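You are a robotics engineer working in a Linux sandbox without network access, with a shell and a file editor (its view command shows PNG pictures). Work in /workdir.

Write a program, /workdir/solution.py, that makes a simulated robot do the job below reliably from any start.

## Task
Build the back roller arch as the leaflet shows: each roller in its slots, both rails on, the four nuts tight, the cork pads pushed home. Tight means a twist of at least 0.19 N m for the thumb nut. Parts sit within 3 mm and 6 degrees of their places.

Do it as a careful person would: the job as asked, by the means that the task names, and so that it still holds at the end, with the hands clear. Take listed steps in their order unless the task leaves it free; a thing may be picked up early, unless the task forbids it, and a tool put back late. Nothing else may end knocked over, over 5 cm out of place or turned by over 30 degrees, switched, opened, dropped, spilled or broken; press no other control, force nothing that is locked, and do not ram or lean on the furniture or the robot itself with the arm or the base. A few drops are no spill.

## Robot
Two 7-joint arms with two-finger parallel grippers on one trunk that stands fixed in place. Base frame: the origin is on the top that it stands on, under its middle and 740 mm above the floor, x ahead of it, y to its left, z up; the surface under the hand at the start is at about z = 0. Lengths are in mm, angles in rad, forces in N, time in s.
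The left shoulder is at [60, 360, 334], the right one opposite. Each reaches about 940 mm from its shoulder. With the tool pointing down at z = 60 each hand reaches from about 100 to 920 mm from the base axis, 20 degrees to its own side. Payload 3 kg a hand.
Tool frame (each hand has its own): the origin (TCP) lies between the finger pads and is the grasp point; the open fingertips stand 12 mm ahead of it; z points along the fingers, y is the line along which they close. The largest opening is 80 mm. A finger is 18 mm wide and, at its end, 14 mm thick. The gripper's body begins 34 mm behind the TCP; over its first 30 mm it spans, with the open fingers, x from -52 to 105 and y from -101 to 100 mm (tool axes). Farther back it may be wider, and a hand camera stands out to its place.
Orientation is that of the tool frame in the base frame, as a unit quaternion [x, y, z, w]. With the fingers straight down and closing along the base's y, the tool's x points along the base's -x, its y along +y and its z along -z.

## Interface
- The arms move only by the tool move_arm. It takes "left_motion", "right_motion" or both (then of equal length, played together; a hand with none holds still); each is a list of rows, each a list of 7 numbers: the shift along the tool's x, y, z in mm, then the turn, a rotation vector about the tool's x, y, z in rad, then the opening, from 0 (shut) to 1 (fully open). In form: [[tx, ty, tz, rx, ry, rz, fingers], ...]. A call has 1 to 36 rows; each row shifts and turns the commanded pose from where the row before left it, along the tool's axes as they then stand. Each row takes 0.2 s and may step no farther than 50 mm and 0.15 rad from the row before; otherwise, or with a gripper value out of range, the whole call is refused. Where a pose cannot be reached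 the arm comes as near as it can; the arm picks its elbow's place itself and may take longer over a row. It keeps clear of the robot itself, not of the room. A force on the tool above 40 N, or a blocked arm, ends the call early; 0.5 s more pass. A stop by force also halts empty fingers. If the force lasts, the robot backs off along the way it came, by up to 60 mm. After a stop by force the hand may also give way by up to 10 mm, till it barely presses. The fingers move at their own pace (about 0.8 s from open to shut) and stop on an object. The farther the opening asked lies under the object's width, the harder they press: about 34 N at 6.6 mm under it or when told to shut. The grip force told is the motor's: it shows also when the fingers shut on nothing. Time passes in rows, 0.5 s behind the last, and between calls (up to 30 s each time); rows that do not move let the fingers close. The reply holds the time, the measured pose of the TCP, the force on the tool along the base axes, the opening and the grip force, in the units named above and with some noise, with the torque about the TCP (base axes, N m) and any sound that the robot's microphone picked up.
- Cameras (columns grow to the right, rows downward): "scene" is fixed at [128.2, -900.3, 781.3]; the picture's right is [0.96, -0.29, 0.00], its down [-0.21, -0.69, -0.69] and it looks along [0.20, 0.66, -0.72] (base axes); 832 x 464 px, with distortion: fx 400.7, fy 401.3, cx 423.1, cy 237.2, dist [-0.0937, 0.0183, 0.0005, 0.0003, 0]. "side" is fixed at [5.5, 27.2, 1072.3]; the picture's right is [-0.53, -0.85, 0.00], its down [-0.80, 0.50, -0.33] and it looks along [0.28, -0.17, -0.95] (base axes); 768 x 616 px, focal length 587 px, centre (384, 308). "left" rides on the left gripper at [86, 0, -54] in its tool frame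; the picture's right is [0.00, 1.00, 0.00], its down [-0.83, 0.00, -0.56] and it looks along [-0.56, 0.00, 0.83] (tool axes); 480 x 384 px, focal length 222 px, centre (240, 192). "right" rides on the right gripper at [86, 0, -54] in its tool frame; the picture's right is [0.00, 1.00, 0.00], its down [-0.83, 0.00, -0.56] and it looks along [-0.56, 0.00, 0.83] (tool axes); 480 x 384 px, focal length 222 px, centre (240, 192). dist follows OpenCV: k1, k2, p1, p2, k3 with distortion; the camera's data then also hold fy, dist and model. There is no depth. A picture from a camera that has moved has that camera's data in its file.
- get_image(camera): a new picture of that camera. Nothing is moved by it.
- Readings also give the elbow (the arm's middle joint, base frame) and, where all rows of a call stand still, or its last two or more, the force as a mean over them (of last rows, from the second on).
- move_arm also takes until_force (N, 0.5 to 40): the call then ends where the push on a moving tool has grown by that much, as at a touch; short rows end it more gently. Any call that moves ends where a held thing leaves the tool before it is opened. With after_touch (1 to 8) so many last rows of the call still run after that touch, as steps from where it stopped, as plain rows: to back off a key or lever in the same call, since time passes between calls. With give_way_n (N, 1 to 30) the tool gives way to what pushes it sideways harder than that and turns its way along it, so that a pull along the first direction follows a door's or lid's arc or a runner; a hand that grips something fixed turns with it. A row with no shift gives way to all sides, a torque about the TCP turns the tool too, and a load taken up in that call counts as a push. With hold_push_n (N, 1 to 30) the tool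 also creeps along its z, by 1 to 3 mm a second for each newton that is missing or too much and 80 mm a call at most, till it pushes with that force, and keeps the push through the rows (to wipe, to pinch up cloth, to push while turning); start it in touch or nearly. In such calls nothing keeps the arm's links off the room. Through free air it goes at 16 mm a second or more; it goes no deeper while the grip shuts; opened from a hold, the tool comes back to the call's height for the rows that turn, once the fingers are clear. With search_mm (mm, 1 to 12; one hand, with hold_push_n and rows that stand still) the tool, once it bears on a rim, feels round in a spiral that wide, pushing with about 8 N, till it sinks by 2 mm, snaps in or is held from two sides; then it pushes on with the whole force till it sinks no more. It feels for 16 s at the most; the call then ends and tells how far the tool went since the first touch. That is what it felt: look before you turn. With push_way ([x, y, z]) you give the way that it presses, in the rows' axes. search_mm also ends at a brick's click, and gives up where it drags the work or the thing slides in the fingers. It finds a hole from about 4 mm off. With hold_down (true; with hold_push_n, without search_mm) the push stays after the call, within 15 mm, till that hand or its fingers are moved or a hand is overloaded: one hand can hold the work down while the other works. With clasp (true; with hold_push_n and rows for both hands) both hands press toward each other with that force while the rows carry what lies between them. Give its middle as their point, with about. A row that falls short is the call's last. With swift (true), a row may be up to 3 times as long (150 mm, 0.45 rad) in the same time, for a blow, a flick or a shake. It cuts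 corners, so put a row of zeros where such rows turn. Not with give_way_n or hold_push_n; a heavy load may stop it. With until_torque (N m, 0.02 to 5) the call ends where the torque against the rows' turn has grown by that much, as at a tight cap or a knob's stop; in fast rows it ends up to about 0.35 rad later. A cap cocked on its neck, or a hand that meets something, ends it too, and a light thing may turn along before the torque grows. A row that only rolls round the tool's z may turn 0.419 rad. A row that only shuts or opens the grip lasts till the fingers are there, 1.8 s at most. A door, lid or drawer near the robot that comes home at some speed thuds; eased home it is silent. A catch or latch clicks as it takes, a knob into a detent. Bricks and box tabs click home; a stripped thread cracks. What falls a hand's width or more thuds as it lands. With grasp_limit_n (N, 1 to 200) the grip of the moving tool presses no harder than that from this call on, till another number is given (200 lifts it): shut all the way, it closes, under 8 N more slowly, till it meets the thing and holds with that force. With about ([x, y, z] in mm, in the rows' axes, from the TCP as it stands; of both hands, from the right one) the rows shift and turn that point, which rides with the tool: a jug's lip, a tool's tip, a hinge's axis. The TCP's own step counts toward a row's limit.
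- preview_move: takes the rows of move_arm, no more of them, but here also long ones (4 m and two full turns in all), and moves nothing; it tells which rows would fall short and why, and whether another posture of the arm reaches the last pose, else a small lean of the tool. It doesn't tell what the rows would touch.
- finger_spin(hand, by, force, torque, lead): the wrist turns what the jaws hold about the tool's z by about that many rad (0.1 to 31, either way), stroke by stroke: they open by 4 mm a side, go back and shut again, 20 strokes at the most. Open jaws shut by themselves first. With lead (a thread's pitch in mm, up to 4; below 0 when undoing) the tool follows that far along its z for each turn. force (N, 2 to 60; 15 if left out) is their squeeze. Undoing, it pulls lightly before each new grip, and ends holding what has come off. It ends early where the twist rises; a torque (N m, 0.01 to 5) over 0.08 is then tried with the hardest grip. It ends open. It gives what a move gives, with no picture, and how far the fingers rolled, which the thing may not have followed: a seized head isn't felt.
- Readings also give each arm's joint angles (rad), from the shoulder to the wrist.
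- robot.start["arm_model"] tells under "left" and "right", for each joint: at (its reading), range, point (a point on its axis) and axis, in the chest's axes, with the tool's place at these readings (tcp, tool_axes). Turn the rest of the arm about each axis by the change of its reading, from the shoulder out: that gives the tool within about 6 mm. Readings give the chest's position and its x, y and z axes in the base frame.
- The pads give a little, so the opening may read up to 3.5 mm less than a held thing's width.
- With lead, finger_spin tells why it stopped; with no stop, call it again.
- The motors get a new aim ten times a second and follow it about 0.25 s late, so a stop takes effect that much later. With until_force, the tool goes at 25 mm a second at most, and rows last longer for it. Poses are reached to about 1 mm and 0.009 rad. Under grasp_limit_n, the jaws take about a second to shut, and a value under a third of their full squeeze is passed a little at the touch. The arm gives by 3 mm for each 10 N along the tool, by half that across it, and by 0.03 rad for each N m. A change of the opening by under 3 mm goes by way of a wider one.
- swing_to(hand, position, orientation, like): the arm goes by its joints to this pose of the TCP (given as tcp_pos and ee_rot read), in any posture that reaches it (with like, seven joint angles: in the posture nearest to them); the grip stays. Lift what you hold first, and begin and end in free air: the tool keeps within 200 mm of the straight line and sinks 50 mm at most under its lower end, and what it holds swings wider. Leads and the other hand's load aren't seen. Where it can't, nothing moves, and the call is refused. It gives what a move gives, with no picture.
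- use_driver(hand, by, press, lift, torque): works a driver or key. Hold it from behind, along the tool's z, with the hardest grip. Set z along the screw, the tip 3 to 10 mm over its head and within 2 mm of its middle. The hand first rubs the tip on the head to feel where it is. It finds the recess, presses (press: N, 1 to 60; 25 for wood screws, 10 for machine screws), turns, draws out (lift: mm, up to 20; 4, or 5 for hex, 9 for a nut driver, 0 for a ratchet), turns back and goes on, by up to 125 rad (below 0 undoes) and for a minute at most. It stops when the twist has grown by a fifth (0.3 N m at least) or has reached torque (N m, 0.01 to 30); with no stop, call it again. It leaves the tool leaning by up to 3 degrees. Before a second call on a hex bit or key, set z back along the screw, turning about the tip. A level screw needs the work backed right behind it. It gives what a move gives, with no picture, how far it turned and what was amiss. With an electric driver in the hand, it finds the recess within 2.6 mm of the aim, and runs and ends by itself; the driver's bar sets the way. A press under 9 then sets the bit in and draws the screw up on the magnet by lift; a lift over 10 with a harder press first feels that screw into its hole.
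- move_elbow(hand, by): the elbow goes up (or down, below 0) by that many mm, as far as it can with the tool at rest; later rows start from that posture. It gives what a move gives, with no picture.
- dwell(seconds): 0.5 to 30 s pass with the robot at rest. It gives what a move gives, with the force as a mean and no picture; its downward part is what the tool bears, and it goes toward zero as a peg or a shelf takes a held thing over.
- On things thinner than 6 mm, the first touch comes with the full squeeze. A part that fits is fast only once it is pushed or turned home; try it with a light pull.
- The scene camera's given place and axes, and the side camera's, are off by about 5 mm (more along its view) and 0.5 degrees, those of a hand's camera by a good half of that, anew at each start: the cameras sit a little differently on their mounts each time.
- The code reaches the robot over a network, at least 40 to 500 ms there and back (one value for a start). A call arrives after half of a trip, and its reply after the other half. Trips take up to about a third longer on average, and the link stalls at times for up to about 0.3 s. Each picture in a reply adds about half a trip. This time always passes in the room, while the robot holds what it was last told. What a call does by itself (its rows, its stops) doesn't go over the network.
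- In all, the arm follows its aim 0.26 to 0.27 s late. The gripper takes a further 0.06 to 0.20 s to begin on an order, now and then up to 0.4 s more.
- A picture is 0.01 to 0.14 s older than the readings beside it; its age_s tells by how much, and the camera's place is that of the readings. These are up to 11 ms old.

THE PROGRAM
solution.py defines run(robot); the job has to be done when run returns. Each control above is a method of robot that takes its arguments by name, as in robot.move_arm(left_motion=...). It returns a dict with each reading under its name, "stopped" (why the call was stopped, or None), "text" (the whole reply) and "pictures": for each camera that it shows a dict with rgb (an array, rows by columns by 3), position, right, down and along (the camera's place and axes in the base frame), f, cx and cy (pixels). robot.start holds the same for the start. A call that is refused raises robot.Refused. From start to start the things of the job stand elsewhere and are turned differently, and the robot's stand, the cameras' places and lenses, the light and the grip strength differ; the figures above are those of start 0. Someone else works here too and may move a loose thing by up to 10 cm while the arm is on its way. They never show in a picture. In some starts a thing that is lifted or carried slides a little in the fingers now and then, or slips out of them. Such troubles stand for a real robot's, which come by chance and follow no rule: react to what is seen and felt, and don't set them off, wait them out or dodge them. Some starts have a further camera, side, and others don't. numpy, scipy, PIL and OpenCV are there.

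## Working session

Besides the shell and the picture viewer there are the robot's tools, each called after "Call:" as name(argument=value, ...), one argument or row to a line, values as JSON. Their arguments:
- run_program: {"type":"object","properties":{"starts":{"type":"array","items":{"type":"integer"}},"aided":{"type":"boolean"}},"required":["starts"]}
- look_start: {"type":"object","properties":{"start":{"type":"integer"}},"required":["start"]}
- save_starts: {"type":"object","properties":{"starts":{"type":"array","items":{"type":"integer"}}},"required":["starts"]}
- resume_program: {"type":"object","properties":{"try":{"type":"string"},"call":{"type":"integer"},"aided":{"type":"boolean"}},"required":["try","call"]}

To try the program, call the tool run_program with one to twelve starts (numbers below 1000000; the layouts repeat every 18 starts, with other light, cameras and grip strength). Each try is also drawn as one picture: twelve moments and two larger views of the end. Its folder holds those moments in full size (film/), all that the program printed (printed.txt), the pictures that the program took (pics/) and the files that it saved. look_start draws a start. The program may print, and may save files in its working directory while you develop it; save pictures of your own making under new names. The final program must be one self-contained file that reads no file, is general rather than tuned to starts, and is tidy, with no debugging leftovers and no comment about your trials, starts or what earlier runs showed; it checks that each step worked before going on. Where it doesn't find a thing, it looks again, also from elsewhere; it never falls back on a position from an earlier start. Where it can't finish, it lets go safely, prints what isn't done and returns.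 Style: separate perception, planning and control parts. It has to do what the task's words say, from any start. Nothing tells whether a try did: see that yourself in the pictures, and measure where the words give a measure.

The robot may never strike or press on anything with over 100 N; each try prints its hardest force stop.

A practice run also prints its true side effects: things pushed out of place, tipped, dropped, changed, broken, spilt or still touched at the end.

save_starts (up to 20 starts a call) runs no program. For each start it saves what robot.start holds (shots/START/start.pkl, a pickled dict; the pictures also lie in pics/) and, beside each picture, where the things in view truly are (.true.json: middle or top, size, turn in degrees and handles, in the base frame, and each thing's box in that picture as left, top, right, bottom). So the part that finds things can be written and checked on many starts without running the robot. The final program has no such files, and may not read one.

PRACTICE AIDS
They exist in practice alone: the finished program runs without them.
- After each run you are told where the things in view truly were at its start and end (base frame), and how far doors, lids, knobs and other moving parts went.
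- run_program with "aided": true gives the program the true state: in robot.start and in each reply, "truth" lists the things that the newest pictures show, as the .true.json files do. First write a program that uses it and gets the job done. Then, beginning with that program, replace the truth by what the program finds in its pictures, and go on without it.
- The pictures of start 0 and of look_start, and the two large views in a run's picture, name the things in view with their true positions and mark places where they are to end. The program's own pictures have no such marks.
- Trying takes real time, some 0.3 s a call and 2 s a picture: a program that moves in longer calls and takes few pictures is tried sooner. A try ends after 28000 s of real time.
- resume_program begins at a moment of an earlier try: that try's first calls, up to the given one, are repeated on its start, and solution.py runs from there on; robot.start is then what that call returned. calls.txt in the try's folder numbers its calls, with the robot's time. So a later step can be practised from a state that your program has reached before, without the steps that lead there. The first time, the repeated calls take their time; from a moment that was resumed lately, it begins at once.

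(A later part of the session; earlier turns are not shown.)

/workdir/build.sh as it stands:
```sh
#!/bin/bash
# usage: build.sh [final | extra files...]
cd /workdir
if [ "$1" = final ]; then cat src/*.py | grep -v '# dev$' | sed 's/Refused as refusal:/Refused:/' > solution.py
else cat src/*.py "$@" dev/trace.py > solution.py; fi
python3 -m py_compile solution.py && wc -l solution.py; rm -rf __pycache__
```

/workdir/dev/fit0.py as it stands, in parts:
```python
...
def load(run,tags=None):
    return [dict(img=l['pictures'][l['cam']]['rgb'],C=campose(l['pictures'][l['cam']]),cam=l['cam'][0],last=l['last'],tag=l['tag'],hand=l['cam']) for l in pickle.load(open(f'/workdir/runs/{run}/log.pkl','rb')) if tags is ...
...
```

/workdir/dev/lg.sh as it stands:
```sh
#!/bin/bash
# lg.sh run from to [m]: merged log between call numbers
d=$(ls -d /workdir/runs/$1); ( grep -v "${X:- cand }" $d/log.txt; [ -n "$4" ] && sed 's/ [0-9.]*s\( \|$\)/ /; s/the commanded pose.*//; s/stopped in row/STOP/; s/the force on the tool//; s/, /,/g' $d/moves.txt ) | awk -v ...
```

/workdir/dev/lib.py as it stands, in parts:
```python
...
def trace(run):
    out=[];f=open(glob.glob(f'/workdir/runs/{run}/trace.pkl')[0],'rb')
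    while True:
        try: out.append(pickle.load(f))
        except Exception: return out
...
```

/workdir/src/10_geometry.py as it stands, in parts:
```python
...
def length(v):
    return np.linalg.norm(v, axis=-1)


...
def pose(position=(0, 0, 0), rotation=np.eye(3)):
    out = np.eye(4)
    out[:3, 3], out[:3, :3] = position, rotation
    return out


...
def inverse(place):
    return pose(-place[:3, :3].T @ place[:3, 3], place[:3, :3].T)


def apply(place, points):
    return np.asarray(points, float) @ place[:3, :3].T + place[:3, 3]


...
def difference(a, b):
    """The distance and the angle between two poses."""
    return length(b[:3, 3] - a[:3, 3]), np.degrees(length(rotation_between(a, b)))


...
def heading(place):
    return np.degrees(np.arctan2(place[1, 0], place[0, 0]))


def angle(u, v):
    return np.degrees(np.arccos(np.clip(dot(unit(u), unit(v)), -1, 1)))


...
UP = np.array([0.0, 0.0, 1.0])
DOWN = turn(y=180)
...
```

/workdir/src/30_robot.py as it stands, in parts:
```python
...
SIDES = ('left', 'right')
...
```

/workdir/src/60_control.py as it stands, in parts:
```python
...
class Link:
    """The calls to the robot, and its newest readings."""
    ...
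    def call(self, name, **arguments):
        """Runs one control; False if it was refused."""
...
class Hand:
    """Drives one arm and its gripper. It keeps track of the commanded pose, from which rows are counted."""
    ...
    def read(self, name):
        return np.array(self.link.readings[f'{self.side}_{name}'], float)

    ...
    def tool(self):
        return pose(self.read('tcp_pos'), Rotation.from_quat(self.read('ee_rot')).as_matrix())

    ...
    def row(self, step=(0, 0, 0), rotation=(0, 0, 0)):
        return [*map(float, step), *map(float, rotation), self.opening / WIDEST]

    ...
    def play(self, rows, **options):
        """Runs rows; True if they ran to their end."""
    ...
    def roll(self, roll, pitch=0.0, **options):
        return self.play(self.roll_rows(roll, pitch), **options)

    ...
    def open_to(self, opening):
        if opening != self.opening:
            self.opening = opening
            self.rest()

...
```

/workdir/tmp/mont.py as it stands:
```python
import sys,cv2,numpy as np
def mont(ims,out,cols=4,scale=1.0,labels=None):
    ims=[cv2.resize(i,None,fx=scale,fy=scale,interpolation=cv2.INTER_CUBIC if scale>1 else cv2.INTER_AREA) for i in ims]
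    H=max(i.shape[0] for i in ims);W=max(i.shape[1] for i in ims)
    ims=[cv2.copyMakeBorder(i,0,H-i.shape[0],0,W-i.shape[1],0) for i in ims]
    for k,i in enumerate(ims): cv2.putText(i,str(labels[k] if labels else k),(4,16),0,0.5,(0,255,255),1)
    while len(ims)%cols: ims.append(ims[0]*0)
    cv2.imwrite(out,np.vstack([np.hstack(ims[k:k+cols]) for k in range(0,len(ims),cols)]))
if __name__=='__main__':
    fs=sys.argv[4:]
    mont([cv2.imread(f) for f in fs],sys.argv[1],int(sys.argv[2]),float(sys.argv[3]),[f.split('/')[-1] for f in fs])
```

View /workdir/start0/pics/000_side.png

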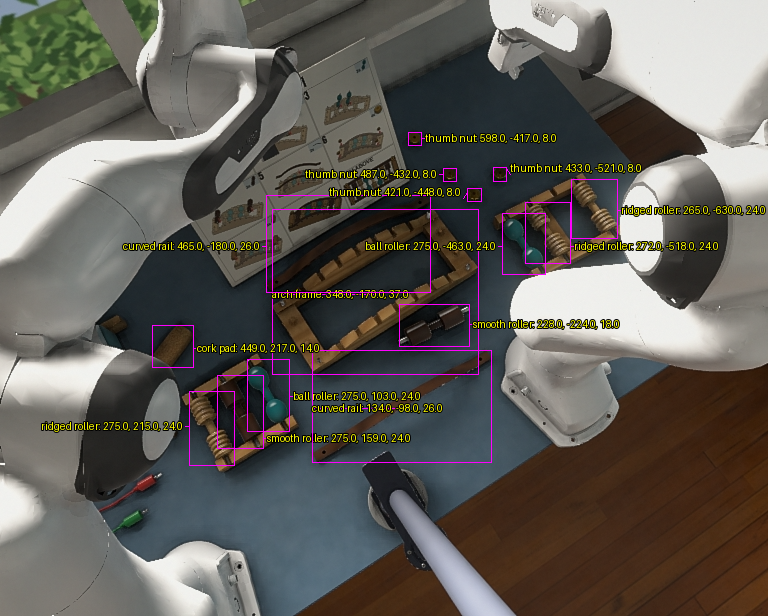

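```bash
cd /workdir && cat dev/lib.py dev/t13.py dev/all.sh dev/exp2.py; ls runs dev; cat runs/015*50*/printed.txt | tail -30
```

```text
import os
os.environ['OMP_NUM_THREADS']='1';os.environ['OPENBLAS_NUM_THREADS']='1'
import glob,sys,pickle,time,json
sys.path.insert(0,'/workdir/tmp')
from mont import mont
for _f in sorted(glob.glob('/workdir/src/*.py')): exec(compile(open(_f).read(),_f,'exec'))
np.set_printoptions(precision=2,suppress=True,linewidth=170)
VERBOSE=[False]
def _fmt(a):
    if isinstance(a, np.ndarray) and a.shape == (4, 4):
        return '<%.1f %.1f %.1f|%.1f %.1f %.1f>' % (*a[:3, 3], *Rotation.from_matrix(a[:3, :3] @ (DOWN[:3, :3] if a[2, 2] < -0.2 else np.eye(3))).as_euler('ZYX', degrees=True))
    if isinstance(a, Body): return a.kind.name + _fmt(a.pose)
    if isinstance(a, (float, np.floating)): return '%.2f' % a
    if isinstance(a, (list, tuple)): return '[' + ' '.join(map(_fmt, a)) + ']'
    return str(a)
def note(*a):
    if VERBOSE[0]: print(*map(_fmt,a))
exec(open('/workdir/dev/trace.py').read().split('_TK =')[1].split('def note_plan')[0].join(['_TK =','']))
def pr(*a): print(*map(_fmt,a),flush=True)
def trace(run):
    out=[];f=open(glob.glob(f'/workdir/runs/{run}/trace.pkl')[0],'rb')
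    while True:
        try: out.append(pickle.load(f))
        except Exception: return out
OTHER=dict(left='right',right='left')
TRUEKIND={'arch frame':FRAME,'smooth roller':SMOOTH,'ridged roller':RIDGED,'ball roller':BALL,'curved rail':RAIL,'cork pad':PAD,'thumb nut':NUT}
def truebody(t):
    k=TRUEKIND[t['name']];T=turn(z=t['yaw']+(90 if k in ROLLERS or k is PAD else 0));T[:3,3]=t['centre']-k.middle
    return Body(k,T)
def truths(T):
    d={}
    for n,k,r in T:
        if isinstance(r,dict):
            for t in r.get('truth',[]):
                if t['name'] in TRUEKIND: d[t['name'],tuple(np.round(np.array(t['centre'])/1))]=truebody(t)
    return list(d.values())
def shots(T):
    out=[];last=T[0][2]
    for i,(n,k,r) in enumerate(T):
        if n=='get_image' and k['camera'] in SIDES:
            p=dict(r['pictures'][k['camera']]);p['rgb']=cv2.imdecode(p['rgb'],1);out.append((k['camera'],p,last,i))
        elif isinstance(r,dict) and 'left_tcp_pos' in r: last=r
    return out
SURVEYS=sorted([d.split('/')[-1] for d in glob.glob('/workdir/runs/009*')+glob.glob('/workdir/runs/01[01]_*')],key=lambda s:int(s.split('start')[1])%18)
def mkviews(T,cams=None):
    st=T[0][2];arms={s:Arm(st['arm_model'][s],st['chest position']) for s in SIDES};cams=cams or {s:Camera() for s in SIDES};V=[]
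    for s,p,last,i in shots(T):
        o=OTHER[s];A=arms[s]
        balls=np.vstack([POLE,A.base,arms[o].base,arms[o].balls(last[o+'_joint angles']),A.balls(last[s+'_joint angles'])[A.part_of_ball<5]])
        v=View(cams[s],p,last[s+'_tcp_pos'],last[s+'_finger_gap'],balls);v.call=i;v.side=s;v.truth=T[i][2].get('truth');V.append(v)
    return V,cams,arms
def overlay(v,bodies,sc=2):
    im=cv2.resize(v.image[...,::-1].astype(np.uint8),None,fx=sc,fy=sc,interpolation=cv2.INTER_CUBIC)
    for b in bodies:
        some=outline(b,v,[o for o in bodies if o is not b])
        if len(some)<1: continue
        m=match_edges(b,v,some,1.5)
        for q,d,w in zip(v.project(m.points),m.offsets,m.weights):
            cv2.circle(im,tuple((((q+.5)*sc-.5)*16).round().astype(int)),8,(0,255,0) if w>0.2 and abs(d)<0.6 else (0,0,255),-1,16,4)
    return im
cv2.setNumThreads(1)
KIND={k.name:k for k in (FRAME,*ROLLERS,RAIL,NUT,PAD,*RACKS,LEAFLET)}
def loadscene(i):
    B,room,arms=pickle.load(open(f'/workdir/tmp/scene{i}.pkl','rb'));S=Scene();S.bodies=[Body(KIND[n],p) for n,p in B];S.frame=S.bodies[0];S.room=room
    return S,arms
def topview(S,sc=0.33,extra=()):
    r=S.room;im=np.zeros(r.heights.shape+(3,),np.uint8);im[r.bare]=(90,60,40)
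    col=cv2.applyColorMap(np.uint8(np.clip(r.heights,0,255)),cv2.COLORMAP_JET);im[r.heights>0]=col[r.heights>0]
    im=cv2.resize(im,None,fx=6*sc,fy=6*sc,interpolation=cv2.INTER_NEAREST)
    for P,c in [(b.cloud,(255,255,255)) for b in S.bodies]+[(e,(0,255,0)) for e in extra]:
        q=np.clip(((P[:,:2]-r.grid[0,0]+3)*sc).astype(int),0,np.array(im.shape[:2])-1);im[q[:,0],q[:,1]]=c
    return np.ascontiguousarray(im[::-1,::-1])
def scene_at(run,call):
    f=open(glob.glob(f'/workdir/runs/{run}/scenes.pkl')[0],'rb');room=Room.__new__(Room);vars(room).update(pickle.load(f));last=None
    while True:
        try: x=pickle.load(f)
        except Exception: break
        if x[0]<=call or last is None: last=x
    S=Scene();S.room=room
    for n,p,s in last[1]:
        b=Body(KIND[n],p);S.bodies.append(b)
        if s is not None: b.seat=[q for q in STEPS[b.kind] if np.allclose(q,s)][0]
    S.frame=S.bodies[0]
    for s,(m,t) in last[2].items(): S.cameras[s].mount,S.cameras[s].tints=m,list(t)
    return S
def armsof(T):
    st=T[0][2];return {s:Arm(st['arm_model'][s],st['chest position']) for s in SIDES}
from lib import *
for i in map(int,sys.argv[1:]):
    S,arms=loadscene(i);out=[];t00=time.time()
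    for kind,seats in STEPS.items():
        seats=list(seats);n=0;out.append('|'+kind.name[:3])
        while seats and S.loose(kind) and n<10:
            t0=time.time();p=plan_move(S,arms,{s:[] for s in SIDES},kind);n+=1;dt=time.time()-t0;tt='(%.0fs)'%dt if dt>2 else ''
            if p is None:
                b=S.loose(kind)[0];out.append('NONE%s'%b.middle[:2].round().astype(int)+tt);b.seat=seats.pop();b.pose=S.frame.pose@b.seat;continue
            if isinstance(p,Shove):
                p.body.pose=shift(*p.way)@p.body.pose;out.append('shove%s%.0f:%.0f'%(p.start.side[0],length(p.way),p.cost)+tt)
            elif p.seat is None:
                p.body.pose=level(p.body.kind,p.put.tool@inverse(p.grip.pose));out.append('aside%s%s%s:%.0f'%(p.pick.side[0],p.body.kind.name[:3],p.body.middle[:2].round().astype(int),p.cost)+tt)
            else:
                p.body.seat=p.seat;p.body.pose=S.frame.pose@p.seat;seats=[s for s in seats if s is not p.seat]
                out.append('%s%.0f'%(p.pick.side[0],p.cost)+('/r%.0f'%angle(p.grip.pose[:3,2],-UP) if kind is RAIL else '')+tt)
    print(i,*out,'%.0fs'%(time.time()-t00),flush=True)
#!/bin/bash
cd /workdir/dev; (python3 $1 0 1 2 3 4 5 6 7 8 > /tmp/a.txt 2>&1 &  python3 $1 9 10 11 12 13 14 15 16 17 > /tmp/b.txt 2>&1; wait); cat /tmp/a.txt /tmp/b.txt

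def run(robot):
    link = Link(robot); h = Hand(link, 'right'); k = {'hand': 'right', 'position': [467.8737166392734, -73.06663374328147, 184.04597159625155], 'like': [0.4509515435077762, 0.09695688612808302, 0.16082718997355835, 2.3657964130439164, -0.018984599029359332, 0.7149479801851939, 0.10225999999997537], 'orientation': [-0.2587796257083334, 0.9657787111071577, -0.004517015168838788, -0.01685773010866567]}
    t0, q0 = h.tool, h.joints
    goal = pose(k['position'], Rotation.from_quat(k['orientation']).as_matrix())
    robot.get_image(camera='scene')
    for s in np.linspace(0.1, 1, 10):
        if not h.creep(between(t0, goal, s), force=4): break
    robot.get_image(camera='scene'); robot.get_image(camera='right')
    h.creep(t0); h.swing(t0, q0)
    h.swing(goal, np.array(k['like'])); robot.get_image(camera='scene'); robot.get_image(camera='right')
    h.rest(5); h.creep(shift(z=10) @ h.aim); h.creep(shift(x=-10) @ h.aim)
dev:
all.sh
base0.py
base1.py
ed.py
exp1.py
exp2.py
fit0.py
fitframe.py
kin0.py
lg.sh
lib.py
pics.py
survey_run.py
t1.py
t10.py
t11.py
t12.py
t13.py
t14.py
t15.py
t16.py
t17.py
t18.py
t2.py
t3.py
t4.py
t5.py
t6.py
t7.py
t8.py
t9.py
trace.py

runs:
002_start0
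003_start0
004_start0
005_start0
006_start0
007_start0
008_start0
009_start1
009_start11
010_start18
010_start20
010_start21
010_start22
010_start23
010_start24
010_start25
010_start26
011_start27
011_start28
011_start30
011_start31
011_start32
011_start33
011_start34
011_start35
012_start0
013_start0
014_start0
014_start18
015_start40
015_start45
015_start50
015_start52
016_start40
Setback: an arm found no way.
Setback: there is no place to set a thumb nut down.
Setback: there is no place to set a thumb nut down.
Setback: there is no place to set a thumb nut down.
Setback: there is no place to set a thumb nut down.
Setback: there is no place to set a thumb nut down.
Setback: there is no place to set a thumb nut down.
Setback: there is no place to set a thumb nut down.
Not done: 1 x thumb nut, 2 x cork pad.
```

```bash
cd /workdir && grep -H screwed runs/015*/log.txt; for s in 40 45 50 52; do python3 - <<E
import sys; sys.path.insert(0,'dev')
import pickle,glob
f=open('runs/015_start$s/trace.pkl','rb');m={'left':0,'right':0}
while True:
    try: n,k,r=pickle.load(f)
    except Exception: break
    if isinstance(r,dict) and 'left_gripper_force' in r:
        for s in m: m[s]=max(m[s],r[s+'_gripper_force'])
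print($s,m)
E
done; ls runs/015_start50; tail -5 runs/015_start50/calls.txt
```

```text
runs/015_start50/log.txt:758 #475   screwed 36.60 [-3.00 0.60] [0.02 0.11 0.19 0.19 0.14 0.10 0.07] 24.3
runs/015_start50/log.txt:878 #551   screwed 38.00 [-2 2] [0.10 0.14 0.17 0.16 0.09 0.08 0.16] 23.7
runs/015_start50/log.txt:1000 #626   screwed 36.00 [-4.00 0.00] [-0.08 0.06 0.21 0.16 0.17 0.11 0.01] 24.7
40 {'left': 34.7, 'right': 34.6}
45 {'left': 26.7, 'right': 26.8}
50 {'left': 24.4, 'right': 25.0}
52 {'left': 26.0, 'right': 25.8}
calls.txt
film
film.png
log.txt
moves.txt
pics
printed.txt
scenes.pkl
solution.py
trace.pkl
636 1015.9 s move_arm
637 1018.7 s move_arm
638 1019.5 s move_arm
639 1021.8 s swing_to
640 1026.3 s swing_to
```

```bash
cd /workdir && W=190 dev/lg.sh 015_start50 455 478 m; grep -c REFUSED runs/015_start50/log.txt; grep REFUSED runs/015_start50/log.txt | cut -c1-30 | head -20; sed -n '455,478p' runs/015_start50/calls.txt | tr '\n' ';'
```

```text
#455 move_ r 10 <343.3 -5.5 57.0|-101.8 0.0 0.2> F [0.3,-0.9,-0.4] M [0.01,0.01,-0.03] gap 34.0 
#456 move_ r 1 <343.5 -5.4 57.0|-102.3 0.1 0.1> F [2.5,-1.8,1.1] M [0.01,-0.04,0.03] gap 25.2 
#457 move_ r 9 <343.1 -4.1 56.0|51.1 -0.4 -0.0> F [3.7,6.0,0.4] M [-0.01,0.06,-0.01] gap 24.9 
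#458 move_ r 1 <343.0 -4.1 56.0|50.9 -0.4 -0.0> F [0.2,0.1,0.1] M [0.04,0.02,0.04] gap 34.1 
#459 move_ r 10 <342.3 -5.8 57.1|-101.1 -0.2 -0.5> F [-0.1,-0.8,0.8] M [0.01,0.01,-0.03] gap 34.1 
#460 move_ r 1 <342.5 -5.9 57.1|-101.4 -0.2 -0.5> F [0.0,0.4,-0.7] M [-0.03,-0.06,0.02] gap 24.9 
#461 move_ r 9 <343.3 -4.2 56.3|51.7 0.1 0.2> F [1.4,3.5,-0.5] M [0.03,-0.01,-0.02] gap 25.0 
#462 move_ r 1 <343.4 -4.1 56.3|51.4 0.0 0.3> F [0.1,-0.1,0.4] M [-0.01,-0.03,0.0] gap 33.8 
#463 move_ r 10 <342.6 -6.9 58.3|-101.2 -0.2 0.1> F [0.8,0.2,0.3] M [0.03,0.0,-0.05] gap 33.8 
#464 move_ r 1 <342.9 -6.9 58.3|-101.4 -0.2 0.1> F [3.0,-0.1,0.1] M [0.02,0.0,0.0] gap 24.8 
#465 move_ r 9 <342.7 -4.6 57.1|51.8 0.3 -0.1> F [3.8,2.0,0.8] M [0.06,-0.01,-0.02] gap 24.7 
#466 move_ r 1 <342.7 -4.6 57.0|51.8 0.3 -0.1> F [0.0,0.5,0.8] M [0.02,0.01,0.01] gap 34.0 
#467 move_ r 10 <342.2 -6.6 57.3|-101.4 -0.1 0.1> F [0.2,0.3,0.2] M [0.03,0.01,-0.03] gap 34.0 
#468 move_ r 1 <342.2 -6.6 57.3|-101.6> F [0.9,0.0,0.5] M [0.0,-0.02,-0.01] gap 24.7 
#469 move_ r 9 <343.4 -6.6 56.9|160.5 -0.2 0.0> F [1.9,1.0,0.2] M [-0.06,0.01,0.02] gap 25.0 STOP 6 (right hand): the torque grew by the amount asked; 
#470 move_ r 1 <343.0 -6.2 56.9|157.5 -0.1 0.0> F [0.9,-0.6,-0.3] M [0.02,0.0,0.11] gap 25.0 
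#471 move_ r 1 <342.9 -6.2 56.8|154.3 -0.2 0.1> F [0.1,1.0,-0.7] M [0.07,0.0,0.19] gap 25.0 
#472 move_ r 1 <343.1 -6.3 56.8|150.8 -0.2 0.1> F [0.4,-0.5,1.3] M [-0.01,-0.03,0.19] gap 25.1 
#473 move_ r 1 <342.7 -6.1 56.8|147.2 -0.3 -0.0> F [-0.6,1.2,-0.1] M [0.06,-0.01,0.14] gap 25.2 
#474 move_ r 1 <343.1 -6.4 56.8|143.6 -0.3 -0.0> F [-0.8,0.1,0.0] M [-0.07,0.02,0.1] gap 25.2 
#475 move_ r 1 <343.2 -6.5 56.7|140.1 -0.3 -0.0> F [-0.3,0.4,0.5] M [-0.03,0.0,0.07] gap 25.2 
#475 screwed 36.60 [-3.00 0.60] [0.02 0.11 0.19 0.19 0.14 0.10 0.07] 24.3
#476 move_ r 1 <343.2 -6.6 56.7|140.1 -0.3 -0.0> F [0.3,0.1,0.0] M [0.0,0.03,-0.02] gap 34.0 
#477 move_ r 4 <343.8 -6.6 116.1|140.0 -0.4 0.0> F [0.6,-0.2,-0.3] M [0.02,0.03,0.0] gap 34.0 
#478 move_ r 1 <343.8 -6.6 116.1|140.1 -0.4 0.0> F [-0.3,-0.6,1.1] M [0.03,0.02,-0.01] gap 34.0 
7
208 #132 REFUSED swing_to it f
217 #135 REFUSED swing_to it f
1020 #641 REFUSED swing_to it 
1020 #642 REFUSED swing_to it 
1022 #644 REFUSED swing_to it 
1022 #645 REFUSED swing_to it 
1022 #646 REFUSED swing_to it 
455 730.8 s move_arm;456 732.7 s move_arm;457 735.4 s move_arm;458 736.4 s move_arm;459 738.8 s move_arm;460 740.2 s move_arm;461 742.8 s move_arm;462 743.9 s move_arm;463 746.3 s move_arm;464 748.0 s move_arm;465 750.5 s move_arm;466 751.6 s move_arm;467 753.3 s move_arm;468 754.1 s move_arm;469 754.9 s move_arm;470 755.7 s move_arm;471 756.5 s move_arm;472 757.3 s move_arm;473 758.1 s move_arm;474 759.1 s move_arm;475 760.5 s move_arm;476 761.3 s move_arm;477 761.4 s get_image;478 764.4 s move_arm;
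```

```bash
cd /workdir && cat > dev/exp3.py <<'E'

def run(robot):
    link = Link(robot); h = Hand(link, 'right'); h.opening = 0
    def show(tag):
        stop = h.stopped; tw = h.twist; gap = h.gap; gf = h.read('gripper_force'); F = h.read('force')
        r = robot.get_image(camera='right')
        t = min((t for t in r['truth'] if t['name'] == 'thumb nut'), key=lambda t: length(np.array(t['centre']) - h.tool[:3, 3]))
        print(tag, 'stop' if stop else '', 'tool %.1f' % heading(h.tool @ DOWN), 'twist %.2f' % tw, 'gap', gap, gf, F, 'nut', t['centre'], t['yaw'], {k: v for k, v in t.items() if k not in ('name', 'centre', 'yaw', 'size', 'box', 'boxes')} if tag == 'a' else '')
    show('a')
    h.roll(np.radians(78), 1.0); show('b')
    for i in range(10):
        h.roll(np.radians(4)); show('step')
    def regrip(back):
        h.open_to(34); h.aim = h.tool; h.roll(-back); h.open_to(0)
    regrip(1.2)
    h.roll(1.2); show('fast')
    regrip(1.2)
    for tq in (0.2, 0.23, 0.26, 0.3):
        t0 = h.tool
        h.roll(1.2, until_torque=tq); show('until %.2f' % tq)
        regrip(np.radians(difference(t0, h.tool)[1]))
    h.play([h.row(rotation=(0, 0, 0.44))] * 3, swift=True); show('swift')
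    h.open_to(34)
    link.call('finger_spin', hand='right', by=3.0, force=60, torque=0.25, lead=1.0); show('spin'); print([l for l in link.readings['text'].split('\n') if not l.startswith(('left', 'right_', 'chest', 'truth'))])
E
./build.sh dev/exp3.py
```

```text
2166 solution.py
```

Call:
resume_program(
  try="015_start50",
  call=466,
  aided=true,
)

```text
start 50: the program ran to its end; ended at 820 s after 56 calls; force stops 1, the hardest at 40 N; side effects: ra roller6 is still touched; picture: runs/017_start50/film.png
truly, at the start (base frame, mm): arch frame middle [310.0, -180.0, 37.0], turned -79.0 degrees; smooth roller middle [401.0, 253.0, 18.0], turned -95.0 degrees; ridged roller middle [141.0, 153.0, 18.0], turned -17.0 degrees; ball roller middle [290.0, -420.0, 24.0], turned -90.0 degrees; ridged roller middle [290.0, -476.0, 24.0], turned -90.0 degrees; ball roller middle [295.0, 64.0, 24.0], turned -90.0 degrees; ridged roller middle [359.0, -657.0, 18.0], turned -113.0 degrees; smooth roller middle [291.0, -532.0, 24.0], turned -90.0 degrees; curved rail middle [140.0, -137.0, 26.0], turned -85.0 degrees; cork pad middle [462.0, 132.0, 14.0], turned -2.0 degrees; curved rail middle [451.0, -146.0, 26.0], turned -88.0 degrees; cork pad middle [568.0, 139.0, 14.0], turned -160.0 degrees; thumb nut middle [447.0, -565.0, 8.0], turned 138.0 degrees; thumb nut middle [402.0, -466.0, 8.0], turned -52.0 degrees; thumb nut middle [462.0, -434.0, 8.0], turned 163.0 degrees; thumb nut middle [494.0, -495.0, 8.0], turned -79.0 degrees
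truly, at the end (base frame, mm): arch frame middle [309.0, -181.0, 37.0], turned -79.0 degrees; smooth roller middle [333.0, -298.0, 37.0], turned 101.0 degrees; ridged roller middle [309.0, -181.0, 68.0], turned -79.0 degrees; ball roller middle [317.0, -220.0, 64.0], turned -79.0 degrees; ridged roller middle [324.0, -259.0, 54.0], turned -79.0 degrees; ball roller middle [301.0, -141.0, 64.0], turned 101.0 degrees; ridged roller middle [294.0, -103.0, 54.0], turned -79.0 degrees; smooth roller middle [287.0, -63.0, 37.0], turned 101.0 degrees; curved rail middle [244.0, -193.0, 56.0], turned -79.0 degrees; cork pad middle [462.0, 132.0, 14.0], turned -2.0 degrees; curved rail middle [374.0, -168.0, 56.0], turned -79.0 degrees; cork pad middle [568.0, 139.0, 14.0], turned -160.0 degrees; thumb nut middle [447.0, -565.0, 8.0], turned 138.0 degrees; thumb nut middle [402.0, -466.0, 8.0], turned -52.0 degrees; thumb nut middle [342.0, -5.0, 44.0], turned -127.0 degrees; thumb nut middle [494.0, -495.0, 8.0], turned -79.0 degrees
a  tool 171.7 twist -0.02 gap 24.4 24.1 [ 0.9 -2.2  1.5] nut [342.0, -5.0, 45.0] -43.0 {'tilt': 0, 'foot_top_z': [37.0, 52.0]}
b  tool 93.4 twist 0.09 gap 24.4 24.0 [2.5 2.  0.6] nut [342.0, -5.0, 44.0] -118.0 
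step  tool 89.7 twist 0.22 gap 24.4 24.8 [ 5.1  2.4 -0.1] nut [342.0, -5.0, 44.0] -120.0 
step  tool 85.2 twist 0.08 gap 24.3 24.5 [4.  2.3 1.4] nut [341.0, -5.0, 44.0] -121.0 
step  tool 81.7 twist 0.06 gap 24.4 23.7 [ 4.7 -0.3  0. ] nut [341.0, -5.0, 44.0] -121.0 
step  tool 77.3 twist 0.11 gap 24.9 24.1 [ 4.3 -0.8  1. ] nut [341.0, -5.0, 44.0] -121.0 
step  tool 73.7 twist 0.00 gap 24.9 24.1 [2.  2.  0.6] nut [341.0, -5.0, 44.0] -121.0 
step  tool 69.8 twist 0.13 gap 24.9 23.8 [ 2.7 -2.   0.1] nut [341.0, -5.0, 44.0] -121.0 
step  tool 66.0 twist 0.15 gap 24.9 24.0 [1.6 0.5 0.8] nut [341.0, -5.0, 44.0] -122.0 
step  tool 61.8 twist 0.17 gap 25.3 24.1 [2.4 0.  0.2] nut [341.0, -5.0, 44.0] -122.0 
step  tool 57.6 twist 0.13 gap 25.3 24.3 [ 2.5 -0.6 -0.2] nut [341.0, -5.0, 44.0] -122.0 
step  tool 53.5 twist 0.08 gap 25.3 24.2 [-1.9 -1.9  1.1] nut [341.0, -5.0, 44.0] -123.0 
fast  tool 53.5 twist 0.13 gap 25.2 24.4 [-3.7  0.5 -0.1] nut [341.0, -5.0, 44.0] -126.0 
until 0.20 stop tool 110.1 twist 0.14 gap 24.6 23.7 [ 0.3 -0.6  1.4] nut [341.0, -5.0, 44.0] -125.0 
until 0.23 stop tool 108.0 twist 0.01 gap 24.6 24.0 [-0.5 -0.9 -0.3] nut [341.0, -5.0, 44.0] -105.0 
until 0.26  tool 53.0 twist -0.01 gap 24.7 23.9 [ 0.2  2.  -0.3] nut [341.0, -5.0, 44.0] -124.0 
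until 0.30  tool 53.4 twist 0.14 gap 24.9 23.7 [-4.8  1.3  1.1] nut [341.0, -5.0, 44.0] -126.0 
swift  tool 46.5 twist -0.07 gap 24.9 23.9 [-0.4 -0.3  0. ] nut [341.0, -5.0, 44.0] -126.0 
spin  tool -4.5 twist -0.02 gap 38.1 0.2 [0.5 2.1 0.9] nut [342.0, -5.0, 44.0] -127.0 
['t: 819.3', 'stops so far: 1, the hardest at 40 N', 'fingers rolled: 3.002', 'strokes: 4']
```

```bash
cd /workdir && W=190 dev/lg.sh 017_start50 22 60 m; grep -n "twist\|tight\|turns" runs/017_start50/printed.txt | head -3; python3 - <<'E'
import sys; sys.path.insert(0,'/workdir/dev')
from lib import *
T=trace('017*')
r=T[-1][2]
print(r.keys()); print([t for t in r['truth'] if t['name'] in ('thumb nut','arch frame')][:3]); print(T[-2][2]['text'][-900:])
E
```

```text
#22 move_ r 1 <340.8 -5.5 57.2|53.5 -0.2 -0.2> F [-1.9,-1.9,1.1] M [0.01,0.01,0.08] gap 25.3 
#24 move_ r 1 <340.9 -5.4 57.2|53.4 0.1 -0.1> F [-0.3,1.1,0.3] M [0.0,0.0,0.0] gap 34.4 
#25 move_ r 3 <340.7 -5.8 57.4|122.6 0.3 -0.3> F [-0.2,0.7,0.3] M [0.01,-0.01,-0.01] gap 34.4 
#26 move_ r 1 <341.2 -5.5 57.7|122.4 0.3 -0.4> F [0.8,-0.1,0.9] M [0.02,0.0,0.02] gap 25.1 
#27 move_ r 3 <340.6 -5.5 56.6|53.5 -0.1 -0.1> F [-3.7,0.5,-0.1] M [-0.02,0.06,0.13] gap 25.2 
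#29 move_ r 1 <341.9 -5.0 57.8|53.4 -0.2 -0.5> F [-0.3,0.6,-0.2] M [-0.01,-0.01,0.0] gap 34.3 
#30 move_ r 3 <340.4 -4.8 57.7|122.8 0.1 -0.2> F [-0.1,0.4,0.2] M [0.0,-0.01,-0.01] gap 34.3 
#31 move_ r 1 <340.8 -4.7 57.8|122.1 0.0 -0.4> F [1.9,1.1,0.1] M [0.13,-0.12,-0.03] gap 24.8 
#32 move_ r 3 <341.1 -5.9 58.3|110.1 0.1 -0.5> F [0.3,-0.6,1.4] M [-0.03,0.01,0.14] gap 24.6 STOP 2 (right hand): the torque grew by the amount asked; 
#34 move_ r 1 <341.1 -5.9 58.3|110.1 0.1 -0.5> F [0.3,-0.3,0.2] M [0.03,0.06,-0.01] gap 33.6 
#35 move_ r 1 <340.9 -5.7 58.3|122.1 0.1 -0.5> F [-0.3,-0.7,0.3] M [0.0,0.01,0.01] gap 33.6 
#36 move_ r 1 <341.1 -5.7 58.3|122.1 0.1 -0.5> F [1.4,0.7,0.5] M [0.01,-0.02,0.0] gap 24.5 
#37 move_ r 3 <341.0 -6.1 58.3|108.0 0.1 -0.2> F [-0.5,-0.9,-0.3] M [-0.02,0.13,0.01] gap 24.6 STOP 3 (right hand): the torque grew by the amount asked; 
#39 move_ r 1 <341.1 -6.1 58.2|107.8 0.0 -0.2> F [-0.9,-0.3,0.3] M [-0.01,0.05,0.03] gap 33.7 
#40 move_ r 1 <340.7 -5.6 58.4|122.2 0.1 -0.2> F [-0.1,-0.6,0.7] M [-0.03,0.01,-0.04] gap 33.7 
#41 move_ r 1 <341.1 -5.5 58.4|122.0 0.1 -0.2> F [0.3,-0.8,0.2] M [-0.01,-0.02,-0.01] gap 24.7 
#42 move_ r 3 <340.7 -5.0 58.2|53.0 -0.2 -0.2> F [0.2,2.0,-0.3] M [0.01,-0.03,-0.01] gap 24.7 
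#44 move_ r 1 <340.9 -4.7 58.5|53.0 -0.1 -0.1> F [1.0,0.0,-0.7] M [0.02,0.03,0.01] gap 34.1 
#45 move_ r 4 <341.9 -5.9 58.3|122.5 0.2 -0.4> F [0.7,0.3,0.5] M [0.01,0.03,0.02] gap 34.1 
#46 move_ r 1 <341.5 -6.2 58.0|122.2 0.2 -0.3> F [-3.0,-0.2,0.1] M [-0.01,0.0,-0.01] gap 24.5 
#47 move_ r 3 <340.1 -6.2 58.5|53.4 -0.4 -0.2> F [-4.8,1.3,1.1] M [0.0,0.07,0.14] gap 24.9 
#49 move_ r 1 <341.1 -6.7 58.5|53.3 -0.4 -0.1> F [0.0,0.1,0.4] M [0.01,0.0,-0.01] gap 33.9 
#50 move_ r 3 <341.2 -5.1 58.7|122.8 0.1 -0.1> F [-0.9,0.0,0.3] M [0.02,0.02,0.0] gap 33.9 
#51 move_ r 1 <341.1 -5.3 58.9|122.1 0.1 -0.1> F [-0.1,-0.8,0.3] M [0.01,0.02,0.01] gap 24.3 
#52 move_ r 3 <340.9 -5.2 58.5|46.5 -0.4 -0.0> F [-0.4,-0.3,0.0] M [-0.05,-0.06,-0.07] gap 24.9 
#54 move_ r 1 <341.9 -5.5 58.5|46.5 -0.4 -0.0> F [-0.9,0.1,0.3] M [0.02,-0.01,0.0] gap 33.8 
#55 finge r 0 <340.0 -5.9 59.2|-4.5 -0.3 -0.1> F [0.5,2.1,0.9] M [-0.03,-0.01,-0.02] gap 38.1 fingers rolled: 3.002 strokes: 4
#56 real 67.35 cpu 0.43
1:a  tool 171.7 twist -0.02 gap 24.4 24.1 [ 0.9 -2.2  1.5] nut [342.0, -5.0, 45.0] -43.0 {'tilt': 0, 'foot_top_z': [37.0, 52.0]}
2:b  tool 93.4 twist 0.09 gap 24.4 24.0 [2.5 2.  0.6] nut [342.0, -5.0, 44.0] -118.0 
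3:step  tool 89.7 twist 0.22 gap 24.4 24.8 [ 5.1  2.4 -0.1] nut [342.0, -5.0, 44.0] -120.0 
dict_keys(['stopped', 'text', 'taken', 'truth', 'pictures'])
[{'name': 'arch frame', 'centre': [309.0, -181.0, 37.0], 'size': [370.0, 150.0, 75.0], 'yaw': -79.0, 'tilt': 0, 'foot_top_z': [0.0, 75.0]}, {'name': 'thumb nut', 'centre': [447.0, -565.0, 8.0], 'size': [26.0, 26.0, 15.0], 'yaw': 138.0, 'tilt': 0, 'foot_top_z': [0.0, 15.0]}, {'name': 'thumb nut', 'centre': [402.0, -466.0, 8.0], 'size': [26.0, 26.0, 15.0], 'yaw': -52.0, 'tilt': 0, 'foot_top_z': [0.0, 15.0]}]
t: 819.3
left_tcp_pos: [279.2, 790.8, 347.4]
left_ee_rot: [-0.522, 0.853, -0.002, -0.004]
left_force: [-0.1, -1.1, -0.4]
left_mean force: [0.04, -0.08, 0.13]
left_wrist_torque: [0.01, 0.0, 0.03]
left_finger_gap: 23.6
left_gripper_force: 0.0
left_joint angles: [-1.07, -0.197, -0.028, 2.25, -0.007, 1.098, 0.002]
left_elbow: [68.0, 378.6, 659.2]
right_tcp_pos: [340.0, -5.9, 59.2]
right_ee_rot: [0.039, 0.999, -0.001, 0.003]
right_force: [0.5, 2.1, 0.9]
right_mean force: [-0.39, 2.64, 0.61]
right_wrist_torque: [-0.03, -0.01, -0.02]
right_finger_gap: 38.1
right_gripper_force: 0.2
right_joint angles: [1.206, 0.319, -0.255, 2.538, 0.251, 0.302, 0.801]
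right_elbow: [143.0, -204.6, 611.2]
chest position: [-0.1, -0.1, 333.9]
chest axes: [[1.0, 0.0, 0.0], [0.0, 1.0, 0.0], [0.0, 0.0, 1.0]]
stops so far: 1, the hardest at 40 N
fingers rolled: 3.002
strokes: 4
```

```bash
cd /workdir && cat > dev/exp3.py <<'E'

def run(robot):
    link = Link(robot); h = Hand(link, 'right'); h.opening = 0
    def show(tag):
        stop = h.stopped; tw = h.twist; gap = h.gap
        r = robot.get_image(camera='right')
        t = min((t for t in r['truth'] if t['name'] == 'thumb nut'), key=lambda t: length(np.array(t['centre']) - h.tool[:3, 3]))
        print(tag, 'stop' if stop else '', 'tool %.1f' % heading(h.tool @ DOWN), 'twist %.2f' % tw, 'gap', gap, 'nut', t['yaw'])
    def regrip(back):
        h.open_to(34); h.aim = h.tool; h.roll(-back); h.open_to(0)
    h.roll(np.radians(60), 1.0); show('b')
    for tq in (0.06, 0.09, 0.12, 0.15, 0.18, 0.21, 0.24):
        h.play([h.row(rotation=(0, 0, 0.02))] * 30, until_torque=tq); h.aim = h.tool; show('slow %.2f' % tq)
        for i in range(3):
            h.roll(-0.05); show('   back')
        h.roll(-0.15); show('   undone')
    h.roll(1.0); show('fast')
    regrip(1.0)
    for tq in (0.16, 0.19, 0.22, 0.25):
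        t0 = h.tool
        h.play([h.row(rotation=(0, 0, 0.05))] * 16, until_torque=tq); h.aim = h.tool; show('medium %.2f' % tq)
        regrip(np.radians(difference(t0, h.tool)[1]))
    for i in range(6):
        h.roll(-0.05); show('   back')
    h.open_to(34)
    for tq in (0.04, 0.06, 0.09):
        h.roll(-0.8, until_torque=tq); show('empty %.2f' % tq); h.roll(0.8, until_torque=tq); show('empty %.2f' % tq)
E
./build.sh dev/exp3.py
```

```text
2169 solution.py
```

Call:
resume_program(
  try="015_start50",
  call=466,
  aided=true,
)

```text
start 50: the program ran to its end; ended at 865 s after 122 calls; force stops 0; side effects: none; picture: runs/018_start50/film.png
truly, at the start (base frame, mm): arch frame middle [310.0, -180.0, 37.0], turned -79.0 degrees; smooth roller middle [401.0, 253.0, 18.0], turned -95.0 degrees; ridged roller middle [141.0, 153.0, 18.0], turned -17.0 degrees; ball roller middle [290.0, -420.0, 24.0], turned -90.0 degrees; ridged roller middle [290.0, -476.0, 24.0], turned -90.0 degrees; ball roller middle [295.0, 64.0, 24.0], turned -90.0 degrees; ridged roller middle [359.0, -657.0, 18.0], turned -113.0 degrees; smooth roller middle [291.0, -532.0, 24.0], turned -90.0 degrees; curved rail middle [140.0, -137.0, 26.0], turned -85.0 degrees; cork pad middle [462.0, 132.0, 14.0], turned -2.0 degrees; curved rail middle [451.0, -146.0, 26.0], turned -88.0 degrees; cork pad middle [568.0, 139.0, 14.0], turned -160.0 degrees; thumb nut middle [447.0, -565.0, 8.0], turned 138.0 degrees; thumb nut middle [402.0, -466.0, 8.0], turned -52.0 degrees; thumb nut middle [462.0, -434.0, 8.0], turned 163.0 degrees; thumb nut middle [494.0, -495.0, 8.0], turned -79.0 degrees
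truly, at the end (base frame, mm): arch frame middle [309.0, -180.0, 37.0], turned -79.0 degrees; smooth roller middle [333.0, -298.0, 37.0], turned 101.0 degrees; ridged roller middle [309.0, -180.0, 68.0], turned -79.0 degrees; ball roller middle [317.0, -220.0, 64.0], turned -79.0 degrees; ridged roller middle [324.0, -258.0, 54.0], turned -79.0 degrees; ball roller middle [301.0, -140.0, 64.0], turned 101.0 degrees; ridged roller middle [294.0, -102.0, 54.0], turned -79.0 degrees; smooth roller middle [287.0, -63.0, 37.0], turned 101.0 degrees; curved rail middle [244.0, -193.0, 56.0], turned -79.0 degrees; cork pad middle [462.0, 132.0, 14.0], turned -2.0 degrees; curved rail middle [375.0, -168.0, 56.0], turned -79.0 degrees; cork pad middle [568.0, 139.0, 14.0], turned -160.0 degrees; thumb nut middle [447.0, -565.0, 8.0], turned 138.0 degrees; thumb nut middle [402.0, -466.0, 8.0], turned -52.0 degrees; thumb nut middle [342.0, -5.0, 44.0], turned -126.0 degrees; thumb nut middle [494.0, -495.0, 8.0], turned -79.0 degrees
ow 0.09 stop tool 103.0 twist -0.08 gap 24.4 nut -110.0
   back  tool 106.1 twist -0.04 gap 24.4 nut -107.0
   back  tool 108.6 twist 0.01 gap 24.4 nut -105.0
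   back  tool 111.8 twist -0.02 gap 24.4 nut -102.0
   undone  tool 120.5 twist 0.03 gap 24.4 nut -93.0
slow 0.12 stop tool 97.7 twist -0.07 gap 24.4 nut -114.0
   back  tool 100.7 twist -0.08 gap 24.4 nut -111.0
   back  tool 103.5 twist -0.05 gap 24.4 nut -109.0
   back  tool 106.1 twist -0.02 gap 24.4 nut -106.0
   undone  tool 114.9 twist 0.04 gap 24.4 nut -97.0
slow 0.15 stop tool 95.4 twist -0.06 gap 24.4 nut -116.0
   back  tool 98.3 twist -0.02 gap 24.4 nut -113.0
   back  tool 101.0 twist -0.03 gap 24.4 nut -111.0
   back  tool 104.3 twist -0.02 gap 24.4 nut -107.0
   undone  tool 112.8 twist -0.03 gap 24.4 nut -99.0
slow 0.18 stop tool 94.1 twist 0.03 gap 24.4 nut -117.0
   back  tool 97.0 twist -0.13 gap 24.4 nut -115.0
   back  tool 99.7 twist -0.10 gap 24.4 nut -112.0
   back  tool 102.7 twist -0.07 gap 24.4 nut -110.0
   undone  tool 111.3 twist 0.03 gap 24.4 nut -101.0
slow 0.21 stop tool 91.5 twist -0.06 gap 24.4 nut -119.0
   back  tool 94.0 twist -0.15 gap 24.4 nut -119.0
   back  tool 96.9 twist -0.05 gap 24.4 nut -116.0
   back  tool 100.1 twist -0.09 gap 24.4 nut -113.0
   undone  tool 108.6 twist -0.06 gap 24.4 nut -104.0
slow 0.24 stop tool 88.9 twist -0.04 gap 24.4 nut -121.0
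   back  tool 91.5 twist -0.13 gap 24.4 nut -120.0
   back  tool 94.4 twist -0.19 gap 24.4 nut -119.0
   back  tool 97.4 twist -0.10 gap 24.4 nut -116.0
   undone  tool 106.2 twist 0.00 gap 24.4 nut -107.0
fast  tool 48.7 twist 0.07 gap 25.1 nut -125.0
medium 0.16 stop tool 106.0 twist -0.05 gap 25.3 nut -125.0
medium 0.19 stop tool 105.4 twist -0.01 gap 25.0 nut -125.0
medium 0.22  tool 60.8 twist 0.16 gap 25.1 nut -126.0
medium 0.25  tool 59.9 twist 0.23 gap 25.0 nut -127.0
   back  tool 108.3 twist -0.11 gap 24.8 nut -127.0
   back  tool 111.1 twist -0.14 gap 24.7 nut -127.0
   back  tool 113.6 twist -0.12 gap 24.8 nut -127.0
   back  tool 116.7 twist -0.12 gap 24.4 nut -126.0
   back  tool 119.5 twist -0.18 gap 24.4 nut -126.0
   back  tool 122.5 twist -0.11 gap 24.4 nut -126.0
empty 0.04  tool 168.9 twist -0.03 gap 33.5 nut -126.0
empty 0.04  tool 122.6 twist 0.01 gap 33.5 nut -126.0
empty 0.06  tool 168.7 twist -0.01 gap 33.5 nut -126.0
empty 0.06  tool 122.3 twist -0.04 gap 33.5 nut -126.0
empty 0.09  tool 169.0 twist -0.01 gap 33.5 nut -126.0
empty 0.09  tool 122.3 twist -0.03 gap 33.5 nut -126.0
```

```bash
cd /workdir && cat > dev/t19.py <<'E'
from lib import *
for run in sys.argv[1:]:
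    T=trace(run);last=T[0][2];t0=None
    for i,(n,k,r) in enumerate(T):
        if isinstance(r,dict) and 'left_tcp_pos' in r:
            last=r
            hold=[s for s in SIDES if 15<r[s+'_finger_gap']<20 and r[s+'_gripper_force']>10]
            if hold and t0 is None: t0=r['t'];s=hold[0];print('\n',run,'#%d'%i,s,'grip',r[s+'_gripper_force'],end=': ')
            if not hold: t0=None
        elif n=='get_image' and t0 is not None:
            tool=pose(last[s+'_tcp_pos'],Rotation.from_quat(last[s+'_ee_rot']).as_matrix())
            ts=[t for t in r['truth'] if t['name']=='curved rail' and length(np.array(t['centre'])-tool[:3,3])<120]
            if ts: print('t%.0f c%s tilt%s/%.0f'%(last['t']-t0,apply(inverse(tool),ts[0]['centre']).round().astype(int),ts[0]['tilt'],angle(tool[:3,2],-UP)),end='; ')
E
cd dev; python3 t19.py 015_start40 015_start45 015_start50 015_start52 014_start0 014_start18 | sed 's/  */ /g' | cut -c1-900
```

```text
 015_start40 #439 left grip 33.9: t6 c[21 -3 29] tilt0/6; t16 c[21 -2 29] tilt1/6; t18 c[22 -2 29] tilt1/6; t20 c[22 -2 29] tilt1/6; t29 c[22 -2 28] tilt0/6; t32 c[22 -3 28] tilt0/6; t33 c[22 -3 28] tilt0/6; 
 015_start45 #349 left grip 26.0: t14 c[-21 0 27] tilt1/0; t22 c[-21 0 27] tilt0/1; t27 c[-21 0 27] tilt0/1; t28 c[-21 0 27] tilt0/1; 
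 015_start45 #420 left grip 26.0: 
 015_start50 #318 right grip 23.6: t6 c[24 0 27] tilt1/0; t20 c[24 0 27] tilt0/0; t24 c[24 0 27] tilt0/0; t25 c[24 0 27] tilt0/0; t33 c[24 0 27] tilt0/0; t38 c[24 0 27] tilt0/0; t39 c[24 0 27] tilt0/0; 
 015_start50 #370 left grip 24.0: t6 c[-20 0 31] tilt6/0; t15 c[-20 0 31] tilt1/7; t18 c[-20 0 31] tilt1/7; t19 c[-20 0 31] tilt1/7; 
 015_start52 #326 right grip 24.5: t6 c[-22 1 28] tilt1/0; t29 c[-23 0 28] tilt4/4; t34 c[-23 0 27] tilt4/4; t35 c[-23 0 27] tilt4/4; t44 c[-21 0 29] tilt1/6; t48 c[-21 0 29] tilt1/6; t49 c[-21 0 29] tilt1/6; t81 c[-20 1 29] tilt1/8; t86 c[-20 1 29] tilt1/8; t87 c[-20 1 29] tilt1/8; t144 c[-17 -1 32] tilt6/7; 
 015_start52 #437 right grip 24.8: 
 015_start52 #454 right grip 25.0: t11 c[19 0 32] tilt4/0; t15 c[19 0 32] tilt2/2; t20 c[19 0 32] tilt20/24; t24 c[19 0 31] tilt4/0; t42 c[19 1 32] tilt1/3; t46 c[19 0 32] tilt1/3; t48 c[19 0 32] tilt1/3; 
 015_start52 #503 left grip 25.8: t6 c[21 -1 28] tilt1/6; t37 c[ 9 -1 36] tilt28/0; t41 c[ 9 -1 36] tilt28/0; t63 c[13 0 45] tilt28/6; t100 c[15 1 44] tilt10/21; t136 c[17 2 44] tilt9/19; t196 c[18 3 44] tilt11/18; 
 014_start0 #9 right grip 34.3: t2 c[-23 0 26] tilt4/0; t3 c[-23 0 26] tilt4/0; t5 c[-23 1 26] tilt3/0; 
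 014_start0 #23 right grip 34.3: t2 c[-23 0 22] tilt3/0; t3 c[-24 0 22] tilt3/0; t5 c[-23 0 22] tilt2/0; 
 014_start0 #37 right grip 33.8: t2 c[-24 -5 18] tilt9/16; t2 c[-24 -5 18] tilt9/16; t4 c[-24 -5 18] tilt17/0; 
 014_start0 #52 right grip 34.0: t2 c[-1 -6 23] tilt2/16; t4 c[-2 -7 23] tilt17/0; t9 c[-1 -6 22] tilt17/0; 
 014_start0 #66 right grip 34.5: t2 c[ 0 -7 28] tilt1/16; t4 c[ 0 -6 28] tilt16/0; t9 c[ 0 -6 28] tilt17/0; 
 014_start0 #80 right grip 34.4: t2 c[-22 -3 28] tilt1/8; t4 c[-22 -3 28] tilt9/0; t6 c[-22 -4 28] tilt9/0; 
 014_start0 #95 right grip 34.0: t2 c[-49 0 18] tilt0/0; t3 c[-49 0 19] tilt0/0; t4 c[-49 0 19] tilt0/0; 
 014_start18 #9 right grip 42.7: t2 c[-24 0 25] tilt5/0; t3 c[-24 0 26] tilt5/0; t6 c[-24 0 26] tilt5/0; 
 014_start18 #23 right grip 43.1: t2 c[-23 0 21] tilt3/0; t3 c[-23 0 21] tilt3/0; t6 c[-23 0 22] tilt2/0; 
 014_start18 #37 right grip 42.8: t2 c[-26 -5 18] tilt10/16; t2 c[-26 -5 18] tilt10/16; t5 c[-26 -6 18] tilt17/0; 
 014_start18 #52 right grip 42.8: t2 c[-1 -6 22] tilt4/16; t4 c[-1 -6 22] tilt15/0; t10 c[-1 -6 23] tilt15/0; 
 014_start18 #66 right grip 43.1: t2 c[ 0 -6 28] tilt1/16; t4 c[-1 -6 28] tilt15/0; t10 c[ 0 -6 28] tilt15/0; 
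 014_start18 #80 right grip 42.6: t2 c[-22 -2 27] tilt1/8; t4 c[-22 -2 28] tilt7/0; t7 c[-22 -2 28] tilt7/0; 
 014_start18 #95 right grip 42.6: t2 c[-50 0 19] tilt1/0; t3 c[-50 -1 19] tilt1/0; t6 c[-50 -1 18] tilt1/0; 
 014_start18 #109 right grip 44.0: t2 c[-22 -6 30] tilt1/16; t4 c[-22 -6 30] tilt15/0; t8 c[-21 -7 30] tilt15/0; 
```

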